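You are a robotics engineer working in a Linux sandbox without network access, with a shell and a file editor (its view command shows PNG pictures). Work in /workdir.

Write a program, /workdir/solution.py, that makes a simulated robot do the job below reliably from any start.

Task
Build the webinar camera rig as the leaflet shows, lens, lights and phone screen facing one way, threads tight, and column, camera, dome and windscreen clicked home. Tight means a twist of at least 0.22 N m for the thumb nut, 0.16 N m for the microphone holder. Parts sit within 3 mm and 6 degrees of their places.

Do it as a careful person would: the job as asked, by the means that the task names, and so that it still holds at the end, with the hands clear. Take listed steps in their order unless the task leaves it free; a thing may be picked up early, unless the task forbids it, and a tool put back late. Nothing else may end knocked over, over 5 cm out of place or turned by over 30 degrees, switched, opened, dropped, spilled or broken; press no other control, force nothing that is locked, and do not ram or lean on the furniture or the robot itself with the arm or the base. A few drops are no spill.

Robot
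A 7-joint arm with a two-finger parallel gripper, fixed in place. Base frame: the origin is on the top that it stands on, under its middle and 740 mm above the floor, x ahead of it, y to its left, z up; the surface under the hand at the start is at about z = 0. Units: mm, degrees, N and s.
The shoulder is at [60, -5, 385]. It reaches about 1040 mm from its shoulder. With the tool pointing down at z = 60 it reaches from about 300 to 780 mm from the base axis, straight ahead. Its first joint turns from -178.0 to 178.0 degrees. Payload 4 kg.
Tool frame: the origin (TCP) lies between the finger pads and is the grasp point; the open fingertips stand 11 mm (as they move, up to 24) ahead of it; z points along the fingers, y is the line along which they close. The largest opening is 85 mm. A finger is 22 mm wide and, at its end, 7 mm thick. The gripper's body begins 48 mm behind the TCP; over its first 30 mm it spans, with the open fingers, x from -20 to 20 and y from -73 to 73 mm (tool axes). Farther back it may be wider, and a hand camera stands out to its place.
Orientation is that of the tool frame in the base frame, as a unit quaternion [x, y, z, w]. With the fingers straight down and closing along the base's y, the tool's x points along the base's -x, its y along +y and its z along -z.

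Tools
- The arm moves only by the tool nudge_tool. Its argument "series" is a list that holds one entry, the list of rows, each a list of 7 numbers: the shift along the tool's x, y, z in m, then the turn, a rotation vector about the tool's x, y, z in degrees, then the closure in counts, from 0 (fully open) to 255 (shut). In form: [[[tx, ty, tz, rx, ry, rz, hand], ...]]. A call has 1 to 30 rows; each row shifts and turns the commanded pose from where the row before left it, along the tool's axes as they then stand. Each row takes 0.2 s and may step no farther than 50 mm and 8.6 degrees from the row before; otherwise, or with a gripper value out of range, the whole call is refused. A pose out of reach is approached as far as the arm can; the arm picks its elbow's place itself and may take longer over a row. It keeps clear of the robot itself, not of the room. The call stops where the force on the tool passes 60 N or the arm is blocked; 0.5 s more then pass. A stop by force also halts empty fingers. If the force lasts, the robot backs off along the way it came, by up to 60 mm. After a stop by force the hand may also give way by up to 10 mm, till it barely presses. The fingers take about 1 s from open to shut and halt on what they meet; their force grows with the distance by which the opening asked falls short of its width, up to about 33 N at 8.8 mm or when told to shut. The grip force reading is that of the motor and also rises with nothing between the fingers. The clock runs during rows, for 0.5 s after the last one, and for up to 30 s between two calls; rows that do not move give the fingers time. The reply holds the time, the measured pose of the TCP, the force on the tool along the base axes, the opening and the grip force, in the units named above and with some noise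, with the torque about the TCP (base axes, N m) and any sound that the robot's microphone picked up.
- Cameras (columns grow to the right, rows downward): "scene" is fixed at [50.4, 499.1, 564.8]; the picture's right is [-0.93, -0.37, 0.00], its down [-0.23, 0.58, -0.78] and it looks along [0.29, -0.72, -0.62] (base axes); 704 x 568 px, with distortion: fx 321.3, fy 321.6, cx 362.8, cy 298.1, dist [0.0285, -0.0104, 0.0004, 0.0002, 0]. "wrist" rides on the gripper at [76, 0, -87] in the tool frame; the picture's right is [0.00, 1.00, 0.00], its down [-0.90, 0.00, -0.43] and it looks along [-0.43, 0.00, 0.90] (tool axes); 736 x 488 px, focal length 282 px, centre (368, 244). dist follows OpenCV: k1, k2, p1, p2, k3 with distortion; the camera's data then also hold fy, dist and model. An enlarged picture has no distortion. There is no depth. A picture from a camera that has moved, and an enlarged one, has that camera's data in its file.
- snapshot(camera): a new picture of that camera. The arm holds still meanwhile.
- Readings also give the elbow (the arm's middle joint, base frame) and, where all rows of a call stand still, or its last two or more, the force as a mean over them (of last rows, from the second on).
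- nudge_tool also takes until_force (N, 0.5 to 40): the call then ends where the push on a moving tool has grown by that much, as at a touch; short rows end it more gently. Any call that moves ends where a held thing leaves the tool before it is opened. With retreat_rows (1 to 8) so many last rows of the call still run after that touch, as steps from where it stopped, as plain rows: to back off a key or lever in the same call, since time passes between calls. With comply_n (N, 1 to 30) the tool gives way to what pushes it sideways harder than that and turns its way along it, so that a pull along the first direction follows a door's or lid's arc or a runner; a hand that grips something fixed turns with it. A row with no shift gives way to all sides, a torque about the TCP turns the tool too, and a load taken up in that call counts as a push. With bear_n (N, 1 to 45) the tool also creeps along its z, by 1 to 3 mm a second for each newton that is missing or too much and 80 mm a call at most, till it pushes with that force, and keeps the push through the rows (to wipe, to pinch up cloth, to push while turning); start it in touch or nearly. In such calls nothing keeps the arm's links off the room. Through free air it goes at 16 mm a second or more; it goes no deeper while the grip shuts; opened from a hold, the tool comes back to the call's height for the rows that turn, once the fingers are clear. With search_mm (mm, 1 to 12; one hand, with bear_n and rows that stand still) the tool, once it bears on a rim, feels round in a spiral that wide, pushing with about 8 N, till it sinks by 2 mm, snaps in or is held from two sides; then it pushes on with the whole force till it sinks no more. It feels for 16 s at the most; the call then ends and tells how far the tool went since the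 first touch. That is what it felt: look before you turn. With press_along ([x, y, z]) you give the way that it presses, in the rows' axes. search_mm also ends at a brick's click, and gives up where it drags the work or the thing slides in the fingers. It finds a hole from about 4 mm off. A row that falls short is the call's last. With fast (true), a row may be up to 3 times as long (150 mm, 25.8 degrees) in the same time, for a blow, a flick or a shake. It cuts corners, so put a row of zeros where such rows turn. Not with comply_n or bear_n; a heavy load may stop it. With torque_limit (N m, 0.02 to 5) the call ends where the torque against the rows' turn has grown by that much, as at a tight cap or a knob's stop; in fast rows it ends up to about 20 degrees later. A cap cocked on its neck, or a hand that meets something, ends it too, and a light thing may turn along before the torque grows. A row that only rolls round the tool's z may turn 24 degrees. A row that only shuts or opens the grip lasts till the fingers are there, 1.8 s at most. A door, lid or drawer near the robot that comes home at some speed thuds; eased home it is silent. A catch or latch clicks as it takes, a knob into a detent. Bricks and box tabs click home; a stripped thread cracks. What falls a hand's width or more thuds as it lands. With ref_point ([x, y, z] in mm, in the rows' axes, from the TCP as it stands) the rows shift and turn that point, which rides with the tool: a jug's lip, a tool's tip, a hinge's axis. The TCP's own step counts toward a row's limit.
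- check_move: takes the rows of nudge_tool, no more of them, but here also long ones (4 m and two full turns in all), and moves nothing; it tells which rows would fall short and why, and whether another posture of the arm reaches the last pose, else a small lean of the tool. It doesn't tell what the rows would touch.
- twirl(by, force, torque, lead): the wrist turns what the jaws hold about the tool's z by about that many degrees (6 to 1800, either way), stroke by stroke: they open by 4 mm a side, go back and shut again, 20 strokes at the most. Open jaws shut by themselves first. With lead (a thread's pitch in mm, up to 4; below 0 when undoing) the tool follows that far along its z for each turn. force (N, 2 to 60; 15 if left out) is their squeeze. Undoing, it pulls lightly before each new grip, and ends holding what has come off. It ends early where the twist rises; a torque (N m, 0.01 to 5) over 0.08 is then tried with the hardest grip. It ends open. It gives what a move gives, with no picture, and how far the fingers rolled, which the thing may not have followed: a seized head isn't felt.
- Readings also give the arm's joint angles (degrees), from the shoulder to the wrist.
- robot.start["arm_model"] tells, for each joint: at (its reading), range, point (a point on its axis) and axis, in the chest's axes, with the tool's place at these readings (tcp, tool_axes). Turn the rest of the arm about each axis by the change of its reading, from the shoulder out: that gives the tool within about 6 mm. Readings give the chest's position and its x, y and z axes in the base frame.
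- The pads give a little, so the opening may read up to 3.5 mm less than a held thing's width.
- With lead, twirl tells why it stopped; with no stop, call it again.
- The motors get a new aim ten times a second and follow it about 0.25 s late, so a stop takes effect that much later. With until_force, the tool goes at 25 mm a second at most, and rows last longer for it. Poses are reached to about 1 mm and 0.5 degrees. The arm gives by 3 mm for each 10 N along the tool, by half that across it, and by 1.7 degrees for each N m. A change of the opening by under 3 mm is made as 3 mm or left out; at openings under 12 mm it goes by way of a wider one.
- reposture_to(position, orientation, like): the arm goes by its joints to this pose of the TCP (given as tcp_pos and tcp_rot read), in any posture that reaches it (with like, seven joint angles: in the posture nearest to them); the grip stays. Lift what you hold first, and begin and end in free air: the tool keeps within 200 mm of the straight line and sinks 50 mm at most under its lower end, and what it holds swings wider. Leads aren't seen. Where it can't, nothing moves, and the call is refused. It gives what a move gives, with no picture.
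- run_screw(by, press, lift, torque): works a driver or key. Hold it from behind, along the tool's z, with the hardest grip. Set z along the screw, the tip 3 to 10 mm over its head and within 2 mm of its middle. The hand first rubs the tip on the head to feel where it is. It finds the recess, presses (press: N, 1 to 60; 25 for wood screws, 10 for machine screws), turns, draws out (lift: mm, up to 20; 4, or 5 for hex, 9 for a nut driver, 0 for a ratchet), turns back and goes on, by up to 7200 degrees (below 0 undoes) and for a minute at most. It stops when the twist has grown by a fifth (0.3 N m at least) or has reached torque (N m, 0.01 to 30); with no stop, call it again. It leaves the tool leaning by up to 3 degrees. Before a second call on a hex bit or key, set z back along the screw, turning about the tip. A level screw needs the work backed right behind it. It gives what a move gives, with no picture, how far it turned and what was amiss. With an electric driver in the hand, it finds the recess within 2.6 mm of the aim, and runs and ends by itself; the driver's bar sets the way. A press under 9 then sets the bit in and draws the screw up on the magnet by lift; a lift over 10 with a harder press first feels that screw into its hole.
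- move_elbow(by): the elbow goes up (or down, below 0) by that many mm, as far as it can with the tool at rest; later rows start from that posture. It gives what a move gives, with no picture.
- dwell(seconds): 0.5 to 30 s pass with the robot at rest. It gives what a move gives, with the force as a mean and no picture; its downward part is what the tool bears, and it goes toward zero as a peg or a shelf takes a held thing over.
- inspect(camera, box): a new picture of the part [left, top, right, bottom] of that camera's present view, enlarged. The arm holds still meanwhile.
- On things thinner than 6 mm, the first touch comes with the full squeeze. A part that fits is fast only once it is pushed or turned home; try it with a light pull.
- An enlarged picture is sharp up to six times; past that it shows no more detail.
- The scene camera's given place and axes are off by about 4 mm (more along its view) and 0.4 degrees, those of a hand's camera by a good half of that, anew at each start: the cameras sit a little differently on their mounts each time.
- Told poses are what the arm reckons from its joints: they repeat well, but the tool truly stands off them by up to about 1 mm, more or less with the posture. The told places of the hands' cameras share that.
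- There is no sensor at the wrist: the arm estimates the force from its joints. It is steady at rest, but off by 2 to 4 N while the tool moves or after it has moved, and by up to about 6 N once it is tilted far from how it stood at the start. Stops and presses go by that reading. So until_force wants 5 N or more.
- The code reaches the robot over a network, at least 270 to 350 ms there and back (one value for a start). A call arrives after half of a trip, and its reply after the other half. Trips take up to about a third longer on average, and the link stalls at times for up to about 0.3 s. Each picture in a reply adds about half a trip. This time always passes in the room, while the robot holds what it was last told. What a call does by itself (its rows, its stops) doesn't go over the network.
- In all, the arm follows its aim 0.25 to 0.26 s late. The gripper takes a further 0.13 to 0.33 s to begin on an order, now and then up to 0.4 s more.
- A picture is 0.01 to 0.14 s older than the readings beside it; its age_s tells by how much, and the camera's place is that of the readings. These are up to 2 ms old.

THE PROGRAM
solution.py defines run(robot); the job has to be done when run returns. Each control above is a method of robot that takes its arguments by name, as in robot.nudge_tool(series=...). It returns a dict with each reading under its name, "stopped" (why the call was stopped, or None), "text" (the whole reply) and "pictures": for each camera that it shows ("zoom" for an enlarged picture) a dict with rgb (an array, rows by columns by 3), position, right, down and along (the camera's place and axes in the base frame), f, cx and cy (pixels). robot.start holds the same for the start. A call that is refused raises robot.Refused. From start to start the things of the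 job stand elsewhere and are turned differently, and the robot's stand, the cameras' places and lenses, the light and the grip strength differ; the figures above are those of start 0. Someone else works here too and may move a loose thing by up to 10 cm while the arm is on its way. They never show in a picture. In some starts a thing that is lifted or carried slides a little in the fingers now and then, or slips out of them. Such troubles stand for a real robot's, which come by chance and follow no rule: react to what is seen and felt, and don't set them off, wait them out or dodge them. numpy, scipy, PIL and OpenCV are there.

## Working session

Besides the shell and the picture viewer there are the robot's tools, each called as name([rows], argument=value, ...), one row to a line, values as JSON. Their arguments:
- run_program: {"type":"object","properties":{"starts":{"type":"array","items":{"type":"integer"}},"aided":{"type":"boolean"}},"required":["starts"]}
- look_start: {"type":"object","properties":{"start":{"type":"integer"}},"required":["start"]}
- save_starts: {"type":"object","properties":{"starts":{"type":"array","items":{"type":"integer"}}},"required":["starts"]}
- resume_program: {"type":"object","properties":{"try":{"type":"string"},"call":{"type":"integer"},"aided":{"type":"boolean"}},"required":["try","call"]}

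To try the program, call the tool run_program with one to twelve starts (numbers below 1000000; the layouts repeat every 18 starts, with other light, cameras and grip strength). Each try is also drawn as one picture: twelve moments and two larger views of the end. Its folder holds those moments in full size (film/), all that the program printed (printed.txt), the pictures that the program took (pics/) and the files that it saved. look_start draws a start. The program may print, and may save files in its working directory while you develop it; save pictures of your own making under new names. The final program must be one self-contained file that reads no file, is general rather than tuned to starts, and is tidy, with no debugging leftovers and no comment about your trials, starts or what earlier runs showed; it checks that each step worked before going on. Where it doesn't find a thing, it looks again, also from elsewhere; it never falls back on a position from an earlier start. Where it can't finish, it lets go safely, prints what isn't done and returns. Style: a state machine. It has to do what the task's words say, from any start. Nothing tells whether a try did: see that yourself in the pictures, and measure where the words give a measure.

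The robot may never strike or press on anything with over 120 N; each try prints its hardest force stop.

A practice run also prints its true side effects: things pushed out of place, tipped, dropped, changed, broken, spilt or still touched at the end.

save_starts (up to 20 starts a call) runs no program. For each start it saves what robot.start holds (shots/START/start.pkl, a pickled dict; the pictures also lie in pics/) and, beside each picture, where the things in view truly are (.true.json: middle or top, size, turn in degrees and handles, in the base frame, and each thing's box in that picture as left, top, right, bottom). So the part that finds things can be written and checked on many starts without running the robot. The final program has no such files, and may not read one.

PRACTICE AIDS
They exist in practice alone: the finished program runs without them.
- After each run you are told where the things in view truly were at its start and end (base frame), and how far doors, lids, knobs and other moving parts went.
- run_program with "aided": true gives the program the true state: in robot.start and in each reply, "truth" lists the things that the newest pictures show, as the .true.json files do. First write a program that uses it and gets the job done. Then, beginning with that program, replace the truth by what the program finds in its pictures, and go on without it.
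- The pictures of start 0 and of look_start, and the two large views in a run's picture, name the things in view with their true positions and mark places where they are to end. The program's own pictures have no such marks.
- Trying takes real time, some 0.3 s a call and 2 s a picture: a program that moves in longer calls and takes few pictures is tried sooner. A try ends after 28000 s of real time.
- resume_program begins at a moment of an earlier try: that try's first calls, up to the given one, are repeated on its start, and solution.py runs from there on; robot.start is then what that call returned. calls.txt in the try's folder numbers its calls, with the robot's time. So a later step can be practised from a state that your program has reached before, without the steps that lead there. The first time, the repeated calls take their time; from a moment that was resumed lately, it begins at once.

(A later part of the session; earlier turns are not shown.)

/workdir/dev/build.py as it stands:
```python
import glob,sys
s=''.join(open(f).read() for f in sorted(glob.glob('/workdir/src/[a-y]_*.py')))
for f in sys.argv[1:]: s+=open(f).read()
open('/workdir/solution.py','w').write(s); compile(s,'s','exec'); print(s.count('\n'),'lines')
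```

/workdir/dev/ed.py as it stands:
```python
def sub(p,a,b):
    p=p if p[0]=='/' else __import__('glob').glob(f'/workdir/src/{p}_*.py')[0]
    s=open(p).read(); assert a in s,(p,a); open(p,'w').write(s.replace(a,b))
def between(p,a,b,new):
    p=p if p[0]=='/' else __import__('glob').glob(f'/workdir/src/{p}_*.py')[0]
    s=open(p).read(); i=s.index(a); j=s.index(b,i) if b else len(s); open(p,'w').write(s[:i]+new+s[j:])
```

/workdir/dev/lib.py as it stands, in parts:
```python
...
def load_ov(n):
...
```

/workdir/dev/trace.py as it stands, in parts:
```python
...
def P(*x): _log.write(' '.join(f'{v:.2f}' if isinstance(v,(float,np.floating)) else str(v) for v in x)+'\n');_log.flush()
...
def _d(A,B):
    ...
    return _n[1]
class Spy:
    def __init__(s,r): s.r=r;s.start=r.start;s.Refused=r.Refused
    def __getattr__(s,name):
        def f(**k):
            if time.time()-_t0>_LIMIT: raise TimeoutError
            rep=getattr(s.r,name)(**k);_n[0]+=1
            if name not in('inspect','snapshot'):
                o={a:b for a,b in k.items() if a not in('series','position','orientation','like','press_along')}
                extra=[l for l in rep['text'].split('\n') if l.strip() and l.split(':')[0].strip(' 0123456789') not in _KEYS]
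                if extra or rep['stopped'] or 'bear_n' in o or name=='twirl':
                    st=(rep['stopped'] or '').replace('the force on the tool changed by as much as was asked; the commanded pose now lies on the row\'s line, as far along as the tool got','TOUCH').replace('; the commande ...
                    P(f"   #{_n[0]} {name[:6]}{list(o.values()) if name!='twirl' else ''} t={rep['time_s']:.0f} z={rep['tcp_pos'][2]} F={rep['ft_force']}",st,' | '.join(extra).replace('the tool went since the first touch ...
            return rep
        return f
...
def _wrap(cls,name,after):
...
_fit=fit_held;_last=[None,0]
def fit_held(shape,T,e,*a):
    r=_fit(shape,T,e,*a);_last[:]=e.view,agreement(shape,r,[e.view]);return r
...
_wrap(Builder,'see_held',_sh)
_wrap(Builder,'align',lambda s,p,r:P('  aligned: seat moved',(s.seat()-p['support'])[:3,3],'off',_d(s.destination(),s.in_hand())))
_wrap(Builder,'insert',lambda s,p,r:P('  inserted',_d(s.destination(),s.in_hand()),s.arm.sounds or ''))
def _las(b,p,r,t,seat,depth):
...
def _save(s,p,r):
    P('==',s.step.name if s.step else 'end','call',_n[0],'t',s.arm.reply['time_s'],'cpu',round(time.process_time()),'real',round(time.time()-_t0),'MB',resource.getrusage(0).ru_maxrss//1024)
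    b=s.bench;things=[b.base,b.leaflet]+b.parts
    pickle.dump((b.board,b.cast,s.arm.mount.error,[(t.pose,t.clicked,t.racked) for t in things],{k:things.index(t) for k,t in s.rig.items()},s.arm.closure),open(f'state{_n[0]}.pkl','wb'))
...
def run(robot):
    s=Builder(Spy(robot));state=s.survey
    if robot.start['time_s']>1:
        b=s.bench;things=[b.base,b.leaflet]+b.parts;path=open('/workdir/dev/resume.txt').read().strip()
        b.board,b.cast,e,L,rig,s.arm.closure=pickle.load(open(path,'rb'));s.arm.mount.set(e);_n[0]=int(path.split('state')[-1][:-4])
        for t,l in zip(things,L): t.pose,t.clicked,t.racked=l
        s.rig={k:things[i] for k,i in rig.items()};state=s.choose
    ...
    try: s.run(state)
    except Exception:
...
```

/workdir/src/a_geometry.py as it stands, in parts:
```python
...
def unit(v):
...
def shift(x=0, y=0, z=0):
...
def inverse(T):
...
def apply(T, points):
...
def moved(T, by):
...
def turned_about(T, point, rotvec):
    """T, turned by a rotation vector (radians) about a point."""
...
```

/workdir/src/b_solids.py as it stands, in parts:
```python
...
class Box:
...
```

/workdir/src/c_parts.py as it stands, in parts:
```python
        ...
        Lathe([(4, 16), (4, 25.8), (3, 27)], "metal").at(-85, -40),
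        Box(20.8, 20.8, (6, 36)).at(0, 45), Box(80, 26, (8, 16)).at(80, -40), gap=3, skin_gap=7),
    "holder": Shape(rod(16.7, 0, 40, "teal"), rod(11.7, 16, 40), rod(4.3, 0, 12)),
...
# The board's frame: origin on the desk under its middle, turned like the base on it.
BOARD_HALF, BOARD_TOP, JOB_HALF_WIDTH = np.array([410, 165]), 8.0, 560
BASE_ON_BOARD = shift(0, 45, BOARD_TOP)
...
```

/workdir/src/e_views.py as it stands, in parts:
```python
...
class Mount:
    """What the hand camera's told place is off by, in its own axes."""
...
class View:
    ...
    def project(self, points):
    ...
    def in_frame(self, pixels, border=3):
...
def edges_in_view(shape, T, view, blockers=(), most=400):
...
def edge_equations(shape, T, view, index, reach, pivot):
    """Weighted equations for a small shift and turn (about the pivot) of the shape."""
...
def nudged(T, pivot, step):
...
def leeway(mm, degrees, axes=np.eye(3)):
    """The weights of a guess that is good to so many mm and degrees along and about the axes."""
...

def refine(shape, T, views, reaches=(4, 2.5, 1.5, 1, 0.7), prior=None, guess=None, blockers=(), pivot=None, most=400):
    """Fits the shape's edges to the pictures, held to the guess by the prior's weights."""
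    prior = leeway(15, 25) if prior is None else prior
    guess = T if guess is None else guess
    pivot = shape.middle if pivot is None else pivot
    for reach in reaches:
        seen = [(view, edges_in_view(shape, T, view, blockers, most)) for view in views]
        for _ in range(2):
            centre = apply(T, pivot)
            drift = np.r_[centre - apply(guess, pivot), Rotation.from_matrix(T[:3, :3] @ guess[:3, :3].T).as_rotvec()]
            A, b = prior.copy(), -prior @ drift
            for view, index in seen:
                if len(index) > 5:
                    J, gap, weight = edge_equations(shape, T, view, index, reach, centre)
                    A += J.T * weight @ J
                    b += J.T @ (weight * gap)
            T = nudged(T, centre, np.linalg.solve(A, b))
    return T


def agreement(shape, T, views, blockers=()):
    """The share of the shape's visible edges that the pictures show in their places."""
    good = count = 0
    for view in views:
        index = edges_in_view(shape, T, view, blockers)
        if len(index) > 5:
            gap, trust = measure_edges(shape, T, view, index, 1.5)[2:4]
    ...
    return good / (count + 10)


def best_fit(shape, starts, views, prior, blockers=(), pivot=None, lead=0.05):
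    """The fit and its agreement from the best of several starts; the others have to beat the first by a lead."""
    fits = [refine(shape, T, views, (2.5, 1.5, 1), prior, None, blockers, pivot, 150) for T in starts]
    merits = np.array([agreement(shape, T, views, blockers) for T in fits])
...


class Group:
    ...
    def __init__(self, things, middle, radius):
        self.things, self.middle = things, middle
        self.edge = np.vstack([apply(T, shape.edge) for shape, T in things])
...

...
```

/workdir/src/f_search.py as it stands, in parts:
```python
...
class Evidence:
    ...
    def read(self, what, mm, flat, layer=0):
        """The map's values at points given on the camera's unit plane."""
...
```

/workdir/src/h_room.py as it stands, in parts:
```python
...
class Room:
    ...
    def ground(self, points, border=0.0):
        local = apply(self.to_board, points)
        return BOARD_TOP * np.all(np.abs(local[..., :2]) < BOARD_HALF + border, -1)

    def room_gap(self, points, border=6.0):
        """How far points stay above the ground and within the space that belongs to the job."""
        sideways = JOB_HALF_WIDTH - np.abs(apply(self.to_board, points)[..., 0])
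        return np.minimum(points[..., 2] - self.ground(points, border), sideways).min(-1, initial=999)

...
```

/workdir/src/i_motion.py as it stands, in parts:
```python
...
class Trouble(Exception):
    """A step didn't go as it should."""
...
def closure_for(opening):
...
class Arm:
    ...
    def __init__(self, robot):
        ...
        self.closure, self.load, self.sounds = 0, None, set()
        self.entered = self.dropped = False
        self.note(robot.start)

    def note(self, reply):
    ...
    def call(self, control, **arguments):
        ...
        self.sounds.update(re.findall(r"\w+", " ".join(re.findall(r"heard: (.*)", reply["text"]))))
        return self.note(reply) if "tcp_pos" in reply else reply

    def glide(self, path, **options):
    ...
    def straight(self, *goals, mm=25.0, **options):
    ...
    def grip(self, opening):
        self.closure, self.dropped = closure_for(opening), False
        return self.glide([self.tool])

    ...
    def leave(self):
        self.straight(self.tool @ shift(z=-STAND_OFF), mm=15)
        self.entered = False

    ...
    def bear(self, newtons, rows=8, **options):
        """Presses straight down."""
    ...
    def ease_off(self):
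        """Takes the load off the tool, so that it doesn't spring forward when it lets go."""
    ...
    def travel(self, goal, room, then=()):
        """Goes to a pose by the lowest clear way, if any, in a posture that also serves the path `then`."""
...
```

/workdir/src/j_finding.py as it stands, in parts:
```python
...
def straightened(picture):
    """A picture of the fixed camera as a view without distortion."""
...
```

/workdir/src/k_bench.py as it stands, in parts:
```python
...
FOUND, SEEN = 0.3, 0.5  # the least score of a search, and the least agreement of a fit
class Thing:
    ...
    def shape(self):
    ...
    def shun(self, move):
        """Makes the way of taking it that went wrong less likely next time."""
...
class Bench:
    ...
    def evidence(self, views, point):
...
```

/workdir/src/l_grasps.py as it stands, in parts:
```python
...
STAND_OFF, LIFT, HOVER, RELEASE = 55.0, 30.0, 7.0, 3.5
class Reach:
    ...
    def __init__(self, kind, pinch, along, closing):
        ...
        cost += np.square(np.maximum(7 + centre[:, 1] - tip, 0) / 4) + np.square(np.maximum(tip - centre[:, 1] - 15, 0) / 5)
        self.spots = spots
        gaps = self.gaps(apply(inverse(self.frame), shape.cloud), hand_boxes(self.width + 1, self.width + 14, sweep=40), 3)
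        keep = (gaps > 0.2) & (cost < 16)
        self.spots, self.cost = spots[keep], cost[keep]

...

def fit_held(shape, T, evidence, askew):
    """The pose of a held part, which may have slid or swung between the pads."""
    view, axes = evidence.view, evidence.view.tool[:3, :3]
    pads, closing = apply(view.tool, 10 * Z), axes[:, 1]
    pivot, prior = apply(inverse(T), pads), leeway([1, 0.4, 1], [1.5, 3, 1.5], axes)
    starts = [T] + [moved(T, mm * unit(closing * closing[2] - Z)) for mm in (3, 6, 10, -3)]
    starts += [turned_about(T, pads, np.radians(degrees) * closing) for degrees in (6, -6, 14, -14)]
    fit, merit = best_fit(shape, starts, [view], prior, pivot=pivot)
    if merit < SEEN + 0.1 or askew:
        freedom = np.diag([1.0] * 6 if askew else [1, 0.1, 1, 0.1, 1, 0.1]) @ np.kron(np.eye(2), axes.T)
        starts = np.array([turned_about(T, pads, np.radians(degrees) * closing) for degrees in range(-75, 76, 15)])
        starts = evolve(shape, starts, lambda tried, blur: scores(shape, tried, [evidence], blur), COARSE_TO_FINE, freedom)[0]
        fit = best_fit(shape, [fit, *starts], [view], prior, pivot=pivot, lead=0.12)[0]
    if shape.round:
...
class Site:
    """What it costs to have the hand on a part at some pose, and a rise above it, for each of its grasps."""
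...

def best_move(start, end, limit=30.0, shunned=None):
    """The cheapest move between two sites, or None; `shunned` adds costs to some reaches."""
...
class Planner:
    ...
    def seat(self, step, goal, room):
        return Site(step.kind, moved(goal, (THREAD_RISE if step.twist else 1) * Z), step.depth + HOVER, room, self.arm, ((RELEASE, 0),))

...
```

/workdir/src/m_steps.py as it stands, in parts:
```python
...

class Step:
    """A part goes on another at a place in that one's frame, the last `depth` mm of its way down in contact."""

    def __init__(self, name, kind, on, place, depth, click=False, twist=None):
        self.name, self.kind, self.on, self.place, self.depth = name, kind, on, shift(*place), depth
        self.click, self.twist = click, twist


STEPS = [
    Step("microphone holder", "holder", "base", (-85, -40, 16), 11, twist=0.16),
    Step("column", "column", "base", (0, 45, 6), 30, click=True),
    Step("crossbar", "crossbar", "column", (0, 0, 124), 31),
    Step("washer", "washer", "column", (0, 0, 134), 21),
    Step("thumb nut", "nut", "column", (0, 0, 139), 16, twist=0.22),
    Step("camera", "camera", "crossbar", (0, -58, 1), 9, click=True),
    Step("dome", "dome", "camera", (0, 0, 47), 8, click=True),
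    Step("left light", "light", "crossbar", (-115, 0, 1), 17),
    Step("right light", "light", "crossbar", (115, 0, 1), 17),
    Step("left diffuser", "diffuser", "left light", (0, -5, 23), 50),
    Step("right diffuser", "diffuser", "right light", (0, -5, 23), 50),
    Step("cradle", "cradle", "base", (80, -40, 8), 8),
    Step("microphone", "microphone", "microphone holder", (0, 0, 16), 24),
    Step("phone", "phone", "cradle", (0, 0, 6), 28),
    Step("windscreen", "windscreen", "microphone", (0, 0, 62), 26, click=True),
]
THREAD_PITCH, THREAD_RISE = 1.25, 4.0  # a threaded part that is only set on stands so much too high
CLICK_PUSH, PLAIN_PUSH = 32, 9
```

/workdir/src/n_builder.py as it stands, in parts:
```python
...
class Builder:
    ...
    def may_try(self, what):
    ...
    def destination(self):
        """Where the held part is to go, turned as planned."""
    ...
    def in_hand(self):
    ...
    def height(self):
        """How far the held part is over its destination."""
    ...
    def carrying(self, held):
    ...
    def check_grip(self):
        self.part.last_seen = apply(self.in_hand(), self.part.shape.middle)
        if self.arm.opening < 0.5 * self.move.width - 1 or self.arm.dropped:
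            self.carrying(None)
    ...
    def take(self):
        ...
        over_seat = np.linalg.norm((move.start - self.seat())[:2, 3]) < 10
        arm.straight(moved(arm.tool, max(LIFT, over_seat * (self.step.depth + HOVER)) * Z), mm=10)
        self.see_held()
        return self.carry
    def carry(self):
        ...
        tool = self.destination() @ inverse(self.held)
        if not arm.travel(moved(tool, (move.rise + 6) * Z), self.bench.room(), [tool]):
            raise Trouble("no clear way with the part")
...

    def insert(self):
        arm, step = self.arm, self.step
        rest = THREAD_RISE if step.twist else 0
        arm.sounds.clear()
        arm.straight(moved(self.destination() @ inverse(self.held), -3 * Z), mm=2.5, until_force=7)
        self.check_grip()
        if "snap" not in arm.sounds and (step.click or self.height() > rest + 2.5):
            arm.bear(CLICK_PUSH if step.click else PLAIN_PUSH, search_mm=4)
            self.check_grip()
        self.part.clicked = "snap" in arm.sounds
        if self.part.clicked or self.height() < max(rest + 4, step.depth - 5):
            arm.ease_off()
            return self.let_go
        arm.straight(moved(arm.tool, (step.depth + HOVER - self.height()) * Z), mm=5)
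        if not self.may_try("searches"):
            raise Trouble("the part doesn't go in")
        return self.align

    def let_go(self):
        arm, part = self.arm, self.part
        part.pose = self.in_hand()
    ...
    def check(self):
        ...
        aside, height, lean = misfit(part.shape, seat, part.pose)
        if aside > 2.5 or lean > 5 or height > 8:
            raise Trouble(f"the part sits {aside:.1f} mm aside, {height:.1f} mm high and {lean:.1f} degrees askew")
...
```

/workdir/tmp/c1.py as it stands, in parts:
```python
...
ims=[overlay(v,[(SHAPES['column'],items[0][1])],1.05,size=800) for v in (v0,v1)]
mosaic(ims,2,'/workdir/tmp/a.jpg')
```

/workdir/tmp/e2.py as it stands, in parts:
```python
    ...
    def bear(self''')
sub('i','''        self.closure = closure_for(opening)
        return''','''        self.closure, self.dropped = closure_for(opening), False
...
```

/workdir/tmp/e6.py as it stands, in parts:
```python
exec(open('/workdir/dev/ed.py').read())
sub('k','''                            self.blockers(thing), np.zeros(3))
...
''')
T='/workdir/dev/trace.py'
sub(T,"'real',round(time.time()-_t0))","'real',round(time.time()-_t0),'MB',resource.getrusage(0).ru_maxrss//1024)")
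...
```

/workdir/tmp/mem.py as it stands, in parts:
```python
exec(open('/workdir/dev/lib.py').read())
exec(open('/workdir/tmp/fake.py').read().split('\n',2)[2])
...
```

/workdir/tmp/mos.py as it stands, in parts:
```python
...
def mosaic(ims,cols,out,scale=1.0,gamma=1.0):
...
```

```bash
cd /workdir; cat > tmp/e7.py <<'EOF'
exec(open('/workdir/dev/ed.py').read())
sub('c','Box(20.8, 20.8, (6, 36))','Box(20.8, 20.8, (8, 36))')
between('m','class Step:','CLICK_PUSH','''class Step:
    """A part goes on another at a place in that one's frame, the last `depth` mm of its way down in contact.

    When it is in, but not yet clicked, screwed or let go, it stands `rest` mm over its place.
    """

    def __init__(self, name, kind, on, place, depth, rest=0, click=False, twist=None):
        self.name, self.kind, self.on, self.place = name, kind, on, shift(*place)
        self.depth, self.rest, self.click, self.twist = depth, rest, click, twist


STEPS = [
    Step("microphone holder", "holder", "base", (-85, -40, 16), 11, 4, twist=0.16),
    Step("column", "column", "base", (0, 45, 8), 28, 2, click=True),
    Step("crossbar", "crossbar", "column", (0, 0, 124), 31),
    Step("washer", "washer", "column", (0, 0, 134), 21, 7),
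    Step("thumb nut", "nut", "column", (0, 0, 139), 16, 6.5, twist=0.22),
    Step("camera", "camera", "crossbar", (0, -58, 1), 9, 2, click=True),
    Step("dome", "dome", "camera", (0, 0, 47), 8, 2, click=True),
    Step("left light", "light", "crossbar", (-115, 0, 1), 17),
    Step("right light", "light", "crossbar", (115, 0, 1), 17),
    Step("left diffuser", "diffuser", "left light", (0, -5, 23), 50),
    Step("right diffuser", "diffuser", "right light", (0, -5, 23), 50),
    Step("cradle", "cradle", "base", (80, -40, 8), 8),
    Step("microphone", "microphone", "microphone holder", (0, 0, 16), 24),
    Step("phone", "phone", "cradle", (0, 0, 6), 28),
    Step("windscreen", "windscreen", "microphone", (0, 0, 62), 26, 2, click=True),
]
THREAD_PITCH = 1.25
''')
sub('l','moved(goal, (THREAD_RISE if step.twist else 1) * Z), step.depth + HOVER,','moved(goal, lowest * Z), step.depth + HOVER - lowest,')
sub('l','''        return Site(step.kind, moved(''','''        lowest = 0 if step.click else max(step.rest, 1)
        return Site(step.kind, moved(''')
sub('l','''        self.spots = spots
''','''        cost += 9 * np.square(np.maximum(1 - np.max(touch * (tip - on_pad[..., 1]), 1) / 9, 0))
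        self.spots = spots
''')
sub('l','(cost < 16)','(cost < 20)')
sub('l','limit=30.0','limit=36.0')
between('l','def fit_held(','    if merit < SEEN','''def fit_held(shape, T, evidence, askew):
    """The pose of a held part, which may have slid or swung between the pads."""
    view, axes = evidence.view, evidence.view.tool[:3, :3]
    pads, closing = apply(view.tool, 10 * Z), axes[:, 1]
    down = unit(closing * closing[2] - Z + 0.05 * axes[:, 2])
    pivot, prior = apply(inverse(T), pads), leeway([0.6, 0.4, 0.6], [1.5, 2, 1.5], axes)
    starts = [T] + [moved(T, mm * down) for mm in (3, 6, 10, -3)]
    starts += [turned_about(T, pads, np.radians(degrees) * closing) for degrees in (6, -6, 14, -14)]
    fit, merit = best_fit(shape, starts, [view], prior, pivot=pivot)
    if merit > SEEN and np.linalg.norm(apply(fit, pivot) - pads) > 1.3:
        sliding = leeway([0.5, 0.4, 6], [1.5, 6, 1.5], np.column_stack([np.cross(closing, down), closing, down]))
        fit = refine(shape, fit, [view], (1.5, 1, 0.7), sliding, T, pivot=pivot)
''')
between('e','def refine(','def agreement','''def refine(shape, T, views, reaches=(4, 2.5, 1.5, 1, 0.7), prior=None, guess=None, blockers=(), pivot=None, most=400):
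    """Fits the shape's edges to the pictures, held to the guess by the prior's weights.

    The shape's size is a seventh unknown, so that an outline that is a little off isn't taken for a change in depth.
    """
    prior = np.pad(leeway(15, 25) if prior is None else prior, (0, 1))
    prior[6, 6] = (shape.radius / 0.4) ** 2
    guess = T if guess is None else guess
    pivot = shape.middle if pivot is None else pivot
    for reach in reaches:
        seen = [(view, edges_in_view(shape, T, view, blockers, most)) for view in views]
        for _ in range(2):
            centre = apply(T, pivot)
            drift = np.r_[centre - apply(guess, pivot), Rotation.from_matrix(T[:3, :3] @ guess[:3, :3].T).as_rotvec(), 0]
            A, b = prior.copy(), -prior @ drift
            for view, index in seen:
                if len(index) > 5:
                    J, gap, weight = edge_equations(shape, T, view, index, reach, centre)
                    J = np.column_stack([J, np.sum(J[:, :3] @ T[:3, :3] * (shape.edge[index] - shape.middle), 1)])
                    A += J.T * weight @ J
                    b += J.T @ (weight * gap)
            T = nudged(T, centre, np.linalg.solve(A, b)[:6])
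    return T


''')
sub('e','''    fits = [refine(shape, T, views, (2.5, 1.5, 1), prior''','''    reaches = (5, 2.5, 1.5, 1) if shape.radius > 60 else (2.5, 1.5, 1)
    fits = [refine(shape, T, views, reaches, prior''')
sub('e','self.things, self.middle = things, middle','self.things, self.middle, self.radius = things, middle, radius')
sub('i','''        return self.note(reply) if "tcp_pos" in reply else reply
''','''        if "tcp_pos" in reply:
            self.note(reply)
        if self.load and "left the tool" in (reply.get("stopped") or ""):
            raise Trouble("the part has left the fingers")
        return reply
''')
sub('i','self.entered = self.dropped = False','self.entered = False')
sub('i','self.closure, self.dropped = closure_for(opening), False','self.closure = closure_for(opening)')
sub('n',' - 1 or self.arm.dropped:',' - 1:')
between('n','    def insert(self)','    def let_go','''    def insert(self):
        arm, step = self.arm, self.step
        arm.sounds.clear()
        arm.straight(moved(self.destination() @ inverse(self.held), -3 * Z), mm=2.5, until_force=7)
        for options in ({}, {"search_mm": 3.5}):
            if self.height() > step.rest + 2.5:
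                arm.bear(PLAIN_PUSH, **options)
        self.check_grip()
        if self.height() < min(step.rest + 4.5, step.depth - 1.5):
            if step.click and "snap" not in arm.sounds:
                arm.bear(CLICK_PUSH, rows=15)
            self.part.clicked = "snap" in arm.sounds
            arm.ease_off()
            return self.let_go
        arm.straight(moved(arm.tool, (step.depth + HOVER - self.height()) * Z), mm=5, until_force=15)
        if not self.may_try("searches"):
            raise Trouble("the part doesn't go in")
        return self.align

''')
sub('n','lean > 5 or height > 8:','lean > 5 or height > step.rest + 5:')
sub('n','''        arm.straight(moved(arm.tool, max(LIFT, over_seat * (self.step.depth + HOVER)) * Z), mm=10)
''','''        lifted = moved(arm.tool, max(LIFT, over_seat * (self.step.depth + HOVER)) * Z)
        arm.straight(lifted, mm=5, until_force=14)
        if lifted[2, 3] - arm.tool[2, 3] > 5:
            part.pose = self.in_hand()
            self.carrying(None)
            part.shun(move)
            raise Trouble("the part is stuck")
''')
sub('n','''        if not arm.travel(moved(tool, (move.rise + 6) * Z)''','''        if not arm.travel(moved(tool, (self.step.depth + HOVER + 6 if move.final else move.rise + 6) * Z)''')
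T='/workdir/dev/trace.py'
sub(T,"_wrap(Builder,'align',lambda s,p,r:P(","_wrap(Builder,'align',lambda s,p,r:r and P(")
sub(T,"_wrap(Builder,'insert',lambda s,p,r:P(","_wrap(Builder,'insert',lambda s,p,r:r and P(")
sub(T,"""t={rep['time_s']:.0f} z={rep['tcp_pos'][2]}""","""t={rep['time_s']:.0f} {_h(rep)}""")
sub(T,"class Spy:","""def _h(rep):
    s=_S[0]
    return f"h={s.height()+rep['tcp_pos'][2]-s.arm.tool[2,3]:.1f}" if s.held is not None else f"z={rep['tcp_pos'][2]}"
_S=[None]
class Spy:""")
sub(T,"state=s.survey\n","state=s.survey;_S[0]=s\n")
sub(T,"""'call',_n[0],""","""'call',_n[0],'base',_d(s.bench.board@BASE_ON_BOARD,s.bench.base.pose),""")
EOF
python3 tmp/e7.py; python3 dev/build.py dev/trace.py; grep -n "blocked" -B8 runs/014_start14/o.txt | cut -c1-200 | head -14; grep -n -A3 -B3 "blocked" runs/014_start14/calls.txt | cut -c1-300 | head; head -3 runs/014_start14/calls.txt | cut -c1-200;  grep "^== " runs/014_start7/o.txt
```

```text
2460 lines
100-  look_for washer 0.17 LOST
101-!! washer: the part isn't to be seen
102-found [('cros', 0.84), ('phon', 0.76), ('diff', 0.64), ('diff', 0.58), ('wash', 0.49), ('hold', 0.87), ('nut', 1.11), ('wind', 0.87), ('dome', 0.92), ('crad', 1.26), ('came', 0.7), ('ligh', 1.0), 
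103-  look_for washer 0.49 [-250.  232.   14.] tilt 77
104-  examine washer 0.57 [-248.  253.   13.] tilt 92 [ -1.9 -21.1  -0.8][ 17.5 -12.2  -5.6] [55, 56]
105-!! washer: there is no way to take the part
106-  examine washer 0.29 LOST  []
107-!! washer: the part isn't to be seen
108:   #355 nudge_[] t=786 z=362.2 F=[-0.1, 4.3, 0.3] row 17: the arm was blocked (forearm on something outside) the forearm leant on something, up to 71 N | hardest press of base, trunk or arm so far
109-  look_for washer 0.29 LOST
110:!! washer: the arm fell short on its way (stopped in row 17: the arm was blocked (forearm on something outside); the commanded pose is now the measured one)
1 4.3 s nudge_tool
2 4.7 s inspect
3 5.2 s inspect
== microphone holder call 29 t 40.90 cpu 43 real 128 MB 432
== column call 71 t 235.40 cpu 47 real 397 MB 432
== crossbar call 114 t 321.80 cpu 50 real 516 MB 432
== washer call 135 t 354.90 cpu 52 real 547 MB 432
== thumb nut call 157 t 397.30 cpu 61 real 588 MB 432
```

View /workdir/runs/014_start14/film.png

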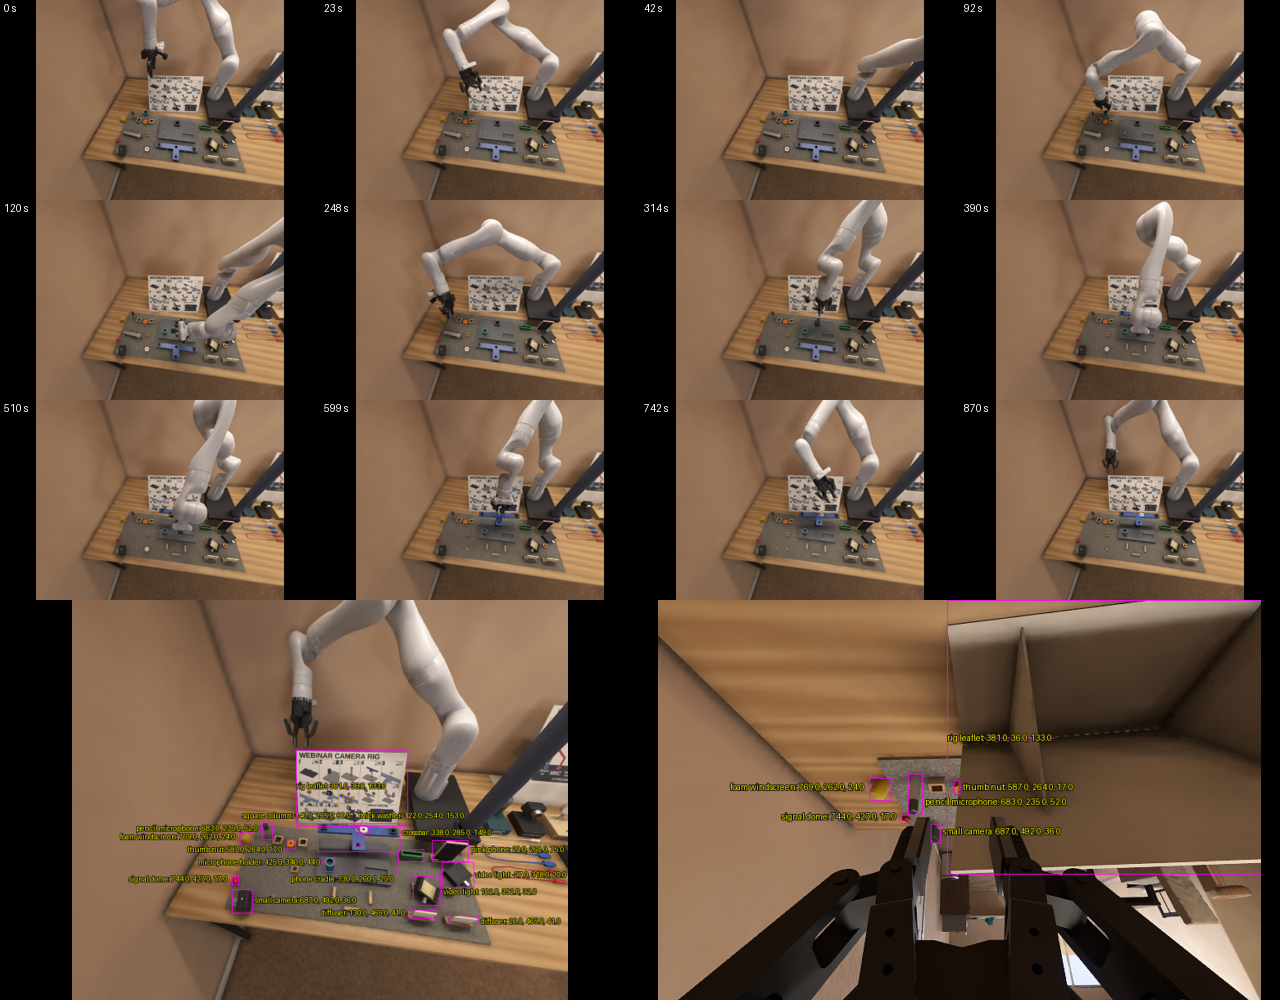

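```bash
cd /workdir; cat > tmp/w1.py <<'EOF'
exec(open('/workdir/dev/lib.py').read())
ims=[]
for n in (14,0,7,3,5,9,11,16):
    st,V,M,B,tr=load_ov(n)
    views=[straightened(st['pictures']['scene']),View(st['pictures']['wrist'],None,None,Mount())]
    xs,ys=np.meshgrid(np.arange(-1000,1000,4.),np.arange(1000,-400,-4.));P=apply(B,np.stack([xs,ys,0*xs],-1).reshape(-1,3))
    out=np.zeros((xs.size,3),np.uint8)
    for v in views:
        uv,d=v.project(P);ok=v.in_frame(uv)&(d>1);out[ok]=v.rgb[uv[ok,1].astype(int),uv[ok,0].astype(int)]
    im=out.reshape(*xs.shape,3).copy()
    for y in (400,600,800): cv2.line(im,(0,(1000-y)//4),(500,(1000-y)//4),(0,255,255),1)
    for x in (-600,600): cv2.line(im,((x+1000)//4,0),((x+1000)//4,350),(0,255,255),1)
    r=apply(inverse(B),np.zeros(3));cv2.circle(im,(int(r[0]+1000)//4,int(1000-r[1])//4),4,(255,0,0),-1);cv2.putText(im,str(n),(5,340),0,.7,(255,255,0));ims.append(im)
mosaic(ims,4,'/workdir/tmp/a.jpg')
EOF
OMP_NUM_THREADS=1 timeout 200 python3 tmp/w1.py
```

```text
(no output)
```

View /workdir/tmp/a.jpg

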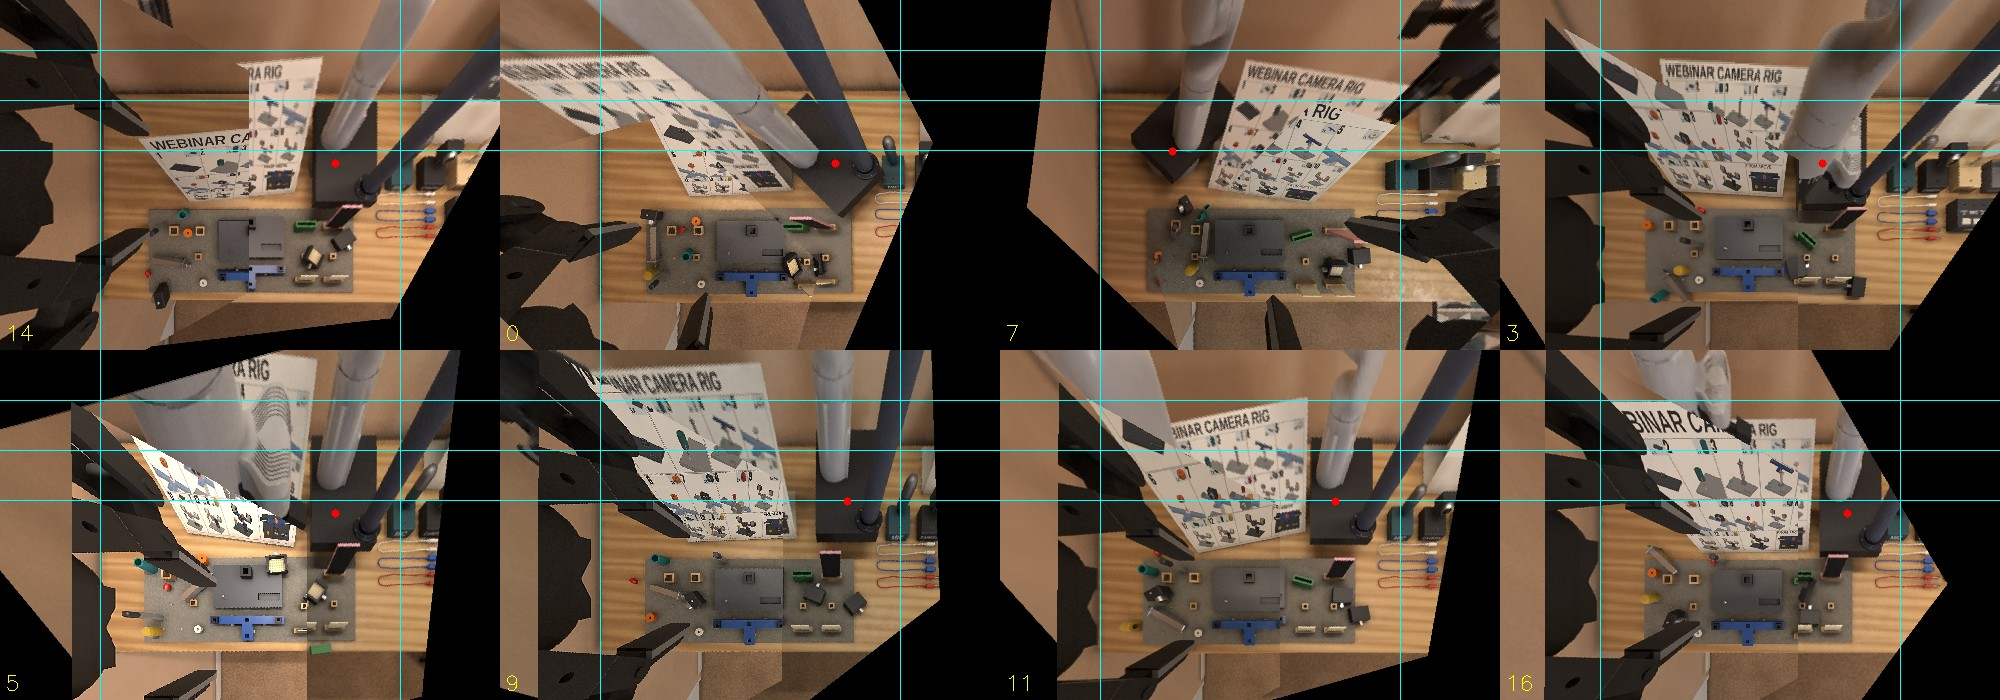

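```bash
cd /workdir; cat > tmp/e8.py <<'EOF'
exec(open('/workdir/dev/ed.py').read())
sub('c','BOARD_HALF, BOARD_TOP, JOB_HALF_WIDTH = np.array([410, 165]), 8.0, 560','BOARD_HALF, BOARD_TOP = np.array([410, 165]), 8.0\nJOB_HALF_WIDTH, JOB_BACK = 560, 590  # the walls and other people\'s things lie beyond')
sub('h','''        sideways = JOB_HALF_WIDTH - np.abs(apply(self.to_board, points)[..., 0])
''','''        local = apply(self.to_board, points)
        sideways = np.minimum(JOB_HALF_WIDTH - np.abs(local[..., 0]), JOB_BACK - local[..., 1])
''')
EOF
python3 tmp/e8.py; python3 dev/build.py dev/trace.py; cat > dev/log.sh <<'EOF'
#!/bin/bash
# usage: log.sh RUN_START [from-regex] [to-regex]
sed -n "/${2:-^}/,/${3:-NEVERMATCH}/p" /workdir/runs/${1/_/_start}/o.txt | grep -v -E "held 0.[789][0-9] op [0-9.]*  [0-9]*$|^found" | sed -E 's/\[ +/[/g; s/ +/ /g; s/-0\. /0 /g; s/-0\.\]/0]/g; s/ \]/]/g; s/\. / /g; s/\.\]/]/g; s/ MB [0-9]+//; s/, / /g; s/nudge_//' | cut -c1-${W:-170}
EOF
chmod +x dev/log.sh
```

```text
2462 lines
```

run_program(starts=[14,0,3,9])

```text
start 14: the program ran to its end; ended at 941 s after 353 calls; force stops 0; side effects: none; picture: runs/015_start14/film.png
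truly, at the start (base frame, mm): crossbar middle [340.0, 457.0, 29.0], turned 180.0 degrees; thick washer middle [530.0, 460.0, 19.0], turned 180.0 degrees; video light middle [103.0, 391.0, 33.0], turned 155.0 degrees; diffuser middle [130.0, 465.0, 41.0], turned 180.0 degrees; video light middle [-27.0, 318.0, 20.0], turned 34.0 degrees; diffuser middle [20.0, 465.0, 41.0], turned 180.0 degrees; pencil microphone middle [683.0, 235.0, 52.0], turned -18.0 degrees; phone cradle middle [130.0, 260.0, 25.0], turned 180.0 degrees; pink phone middle [20.0, 260.0, 75.0], turned 180.0 degrees; square column middle [649.0, 376.0, 23.0], turned -8.0 degrees; thumb nut middle [587.0, 264.0, 17.0], turned 149.0 degrees; small camera middle [688.0, 492.0, 36.0], turned 103.0 degrees; signal dome middle [745.0, 427.0, 17.0], turned -149.0 degrees; microphone holder middle [600.0, 189.0, 28.0], turned 16.0 degrees; foam windscreen middle [768.0, 262.0, 24.0], turned -21.0 degrees; rig leaflet middle [381.0, 36.0, 133.0], turned -175.0 degrees
truly, at the end (base frame, mm): crossbar middle [340.0, 285.0, 149.0], turned -179.0 degrees; video light middle [102.0, 392.0, 32.0], turned 156.0 degrees; diffuser middle [130.0, 465.0, 41.0], turned 180.0 degrees; video light middle [455.0, 255.0, 195.0], turned 1.0 degrees; diffuser middle [20.0, 465.0, 41.0], turned 180.0 degrees; pencil microphone middle [683.0, 235.0, 52.0], turned -18.0 degrees; phone cradle middle [130.0, 260.0, 25.0], turned 180.0 degrees; pink phone middle [20.0, 260.0, 75.0], turned 180.0 degrees; square column middle [340.0, 255.0, 90.0], turned 91.0 degrees; thumb nut middle [340.0, 255.0, 164.0], turned 26.0 degrees; small camera middle [339.0, 320.0, 169.0], turned -178.0 degrees; signal dome middle [339.0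, 313.0, 202.0], turned -137.0 degrees; microphone holder middle [425.0, 340.0, 44.0], turned -7.0 degrees; foam windscreen middle [769.0, 262.0, 24.0], turned -22.0 degrees; rig base middle [340.0, 300.0, 26.0], turned 180.0 degrees; rig parts board middle [340.0, 345.0, 15.0], turned 180.0 degrees
right light: no place to look from
right light: no place to look from
right light: no place to look from
right light: no place to look from
right light: no place to look from
right light: no place to look from
right light: no place to look from
right light: no place to look from
right light: no place to look from
right light: no place to look from
right light: no place to look from
Not done: right light, left diffuser, right diffuser, cradle, microphone, phone, windscreen

start 0: the program ran to its end; ended at 1063 s after 402 calls; force stops 0; side effects: none; picture: runs/015_start0/film.png
truly, at the start (base frame, mm): crossbar middle [564.0, 82.0, 29.0], turned 135.0 degrees; thick washer middle [700.0, -50.0, 19.0], turned 135.0 degrees; video light middle [396.0, 141.0, 28.0], turned -115.0 degrees; diffuser middle [421.0, 237.0, 41.0], turned 135.0 degrees; video light middle [331.0, 233.0, 20.0], turned -128.0 degrees; diffuser middle [343.0, 315.0, 41.0], turned 135.0 degrees; pencil microphone middle [769.0, -177.0, 52.0], turned -178.0 degrees; phone cradle middle [276.0, 92.0, 25.0], turned 135.0 degrees; pink phone middle [198.0, 170.0, 75.0], turned 135.0 degrees; square column middle [722.0, -275.0, 23.0], turned -131.0 degrees; thumb nut middle [544.0, -232.0, 17.0], turned 139.0 degrees; small camera middle [643.0, -357.0, 36.0], turned 124.0 degrees; signal dome middle [607.0, -249.0, 17.0], turned -82.0 degrees; microphone holder middle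 [653.0, -166.0, 28.0], turned 106.0 degrees; foam windscreen middle [798.0, -214.0, 29.0], turned -140.0 degrees; rig leaflet middle [278.0, -250.0, 133.0], turned 137.0 degrees
truly, at the end (base frame, mm): crossbar middle [442.0, -39.0, 149.0], turned 134.0 degrees; thick washer middle [421.0, -60.0, 153.0], turned -167.0 degrees; video light middle [501.0, -142.0, 178.0], turned 134.0 degrees; diffuser middle [421.0, 237.0, 41.0], turned 135.0 degrees; video light middle [522.0, 144.0, 28.0], turned -155.0 degrees; diffuser middle [343.0, 315.0, 41.0], turned 135.0 degrees; pencil microphone middle [769.0, -178.0, 52.0], turned -178.0 degrees; phone cradle middle [276.0, 92.0, 25.0], turned 135.0 degrees; pink phone middle [198.0, 170.0, 75.0], turned 135.0 degrees; square column middle [421.0, -60.0, 90.0], turned -45.0 degrees; thumb nut middle [421.0, -60.0, 164.0], turned -136.0 degrees; small camera middle [468.0, -14.0, 169.0], turned 136.0 degrees; signal dome middle [462.0, -19.0, 202.0], turned 87.0 degrees; microphone holder middle [541.0, -60.0, 44.0], turned 141.0 degrees; foam windscreen middle [799.0, -214.0, 29.0], turned -140.0 degrees; rig parts board middle [485.0, 4.0, 15.0], turned 135.0 degrees
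right light: no clear way with the part
right light: no place to look from
right light: no place to look from
right light: no place to look from
right light: no place to look from
right light: no place to look from
right light: no place to look from
right light: no place to look from
right light: no place to look from
right light: no place to look from
right light: no place to look from
Not done: right light, left diffuser, right diffuser, cradle, microphone, phone, windscreen

start 3: the program ran to its end; ended at 439 s after 181 calls; force stops 0; side effects: none; picture: runs/015_start3/film.png
truly, at the start (base frame, mm): crossbar middle [290.0, 457.0, 29.0], turned 180.0 degrees; thick washer middle [480.0, 460.0, 19.0], turned 180.0 degrees; video light middle [106.0, 413.0, 20.0], turned 104.0 degrees; diffuser middle [80.0, 465.0, 41.0], turned 180.0 degrees; video light middle [-109.0, 486.0, 20.0], turned -95.0 degrees; diffuser middle [-30.0, 465.0, 41.0], turned 180.0 degrees; pencil microphone middle [480.0, 324.0, 52.0], turned -69.0 degrees; phone cradle middle [81.0, 308.0, 25.0], turned -42.0 degrees; pink phone middle [-30.0, 260.0, 75.0], turned 180.0 degrees; square column middle [565.0, 481.0, 22.0], turned 124.0 degrees; thumb nut middle [672.0, 252.0, 17.0], turned 136.0 degrees; small camera middle [570.0, 192.0, 36.0], turned 163.0 degrees; signal dome middle [472.0, 192.0, 17.0], turned -114.0 degrees; microphone holder middle [624.0, 521.0, 25.0], turned -86.0 degrees; foam windscreen middle [539.0, 423.0, 29.0], turned 85.0 degrees; rig base middle [290.0, 300.0, 26.0], turned 180.0 degrees
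truly, at the end (base frame, mm): crossbar middle [290.0, 457.0, 29.0], turned 180.0 degrees; thick washer middle [480.0, 460.0, 19.0], turned 180.0 degrees; video light middle [106.0, 413.0, 20.0], turned 104.0 degrees; diffuser middle [80.0, 465.0, 41.0], turned 180.0 degrees; video light middle [-109.0, 486.0, 20.0], turned -95.0 degrees; diffuser middle [-30.0, 465.0, 41.0], turned 180.0 degrees; pencil microphone middle [480.0, 324.0, 52.0], turned -69.0 degrees; phone cradle middle [81.0, 308.0, 25.0], turned -42.0 degrees; pink phone middle [-30.0, 260.0, 75.0], turned 180.0 degrees; square column middle [290.0, 255.0, 90.0], turned 0.0 degrees; thumb nut middle [672.0, 252.0, 17.0], turned 136.0 degrees; microphone holder middle [375.0, 340.0, 44.0], turned -176.0 degrees; foam windscreen middle [539.0, 423.0, 29.0], turned 85.0 degrees; rig base middle [290.0, 300.0, 26.0], turned -180.0 degrees; rig parts board middle [290.0, 345.0, 15.0], turned 180.0 degrees; rig leaflet middle [365.0, 24.0, 133.0], turned 177.0 degrees
microphone holder: the part doesn't go in
column: no place to look from
column: no place to look from
column: no place to look from
column: no place to look from
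column: no place to look from
column: no place to look from
column: no place to look from
column: no place to look from
column: no place to look from
column: no place to look from
column: no place to look from
Not done: column, crossbar, washer, thumb nut, camera, dome, left light, right light, left diffuser, right diffuser, cradle, microphone, phone, windscreen

start 9: the program ran to its end; ended at 293 s after 106 calls; force stops 0; side effects: none; picture: runs/015_start9/film.png
truly, at the start (base frame, mm): crossbar middle [390.0, 507.0, 29.0], turned 180.0 degrees; thick washer middle [580.0, 510.0, 19.0], turned 180.0 degrees; video light middle [-28.0, 421.0, 17.0], turned 40.0 degrees; diffuser middle [180.0, 515.0, 41.0], turned 180.0 degrees; video light middle [133.0, 371.0, 20.0], turned 158.0 degrees; diffuser middle [70.0, 515.0, 41.0], turned 180.0 degrees; pencil microphone middle [487.0, 237.0, 52.0], turned -11.0 degrees; phone cradle middle [180.0, 310.0, 25.0], turned 180.0 degrees; pink phone middle [70.0, 310.0, 75.0], turned 180.0 degrees; square column middle [687.0, 359.0, 23.0], turned -16.0 degrees; thumb nut middle [761.0, 454.0, 17.0], turned -53.0 degrees; small camera middle [587.0, 390.0, 36.0], turned 131.0 degrees; signal dome middle [841.0, 318.0, 9.0], turned 53.0 degrees; microphone holder middle [719.0, 238.0, 28.0], turned 159.0 degrees; foam windscreen middle [742.0, 542.0, 29.0], turned 63.0 degrees; rig base middle [390.0, 350.0, 26.0], turned 180.0 degrees
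truly, at the end (base frame, mm): crossbar middle [390.0, 507.0, 29.0], turned 180.0 degrees; video light middle [-29.0, 421.0, 17.0], turned 41.0 degrees; diffuser middle [180.0, 515.0, 41.0], turned 180.0 degrees; video light middle [133.0, 371.0, 20.0], turned 158.0 degrees; diffuser middle [70.0, 515.0, 41.0], turned 180.0 degrees; pencil microphone middle [487.0, 237.0, 52.0], turned -11.0 degrees; phone cradle middle [180.0, 310.0, 25.0], turned 180.0 degrees; pink phone middle [70.0, 310.0, 75.0], turned 180.0 degrees; square column middle [390.0, 305.0, 90.0], turned 90.0 degrees; signal dome middle [841.0, 318.0, 9.0], turned 53.0 degrees; microphone holder middle [475.0, 390.0, 44.0], turned -68.0 degrees; rig base middle [390.0, 350.0, 26.0], turned 180.0 degrees; rig parts board middle [390.0, 395.0, 15.0], turned 180.0 degrees; rig leaflet middle [425.0, 57.0, 133.0], turned -178.0 degrees
column: no place to look from
column: no place to look from
column: no place to look from
column: no place to look from
column: no place to look from
column: no place to look from
column: no place to look from
column: no place to look from
column: no place to look from
column: no place to look from
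column: no place to look from
Not done: column, crossbar, washer, thumb nut, camera, dome, left light, right light, left diffuser, right diffuser, cradle, microphone, phone, windscreen
```

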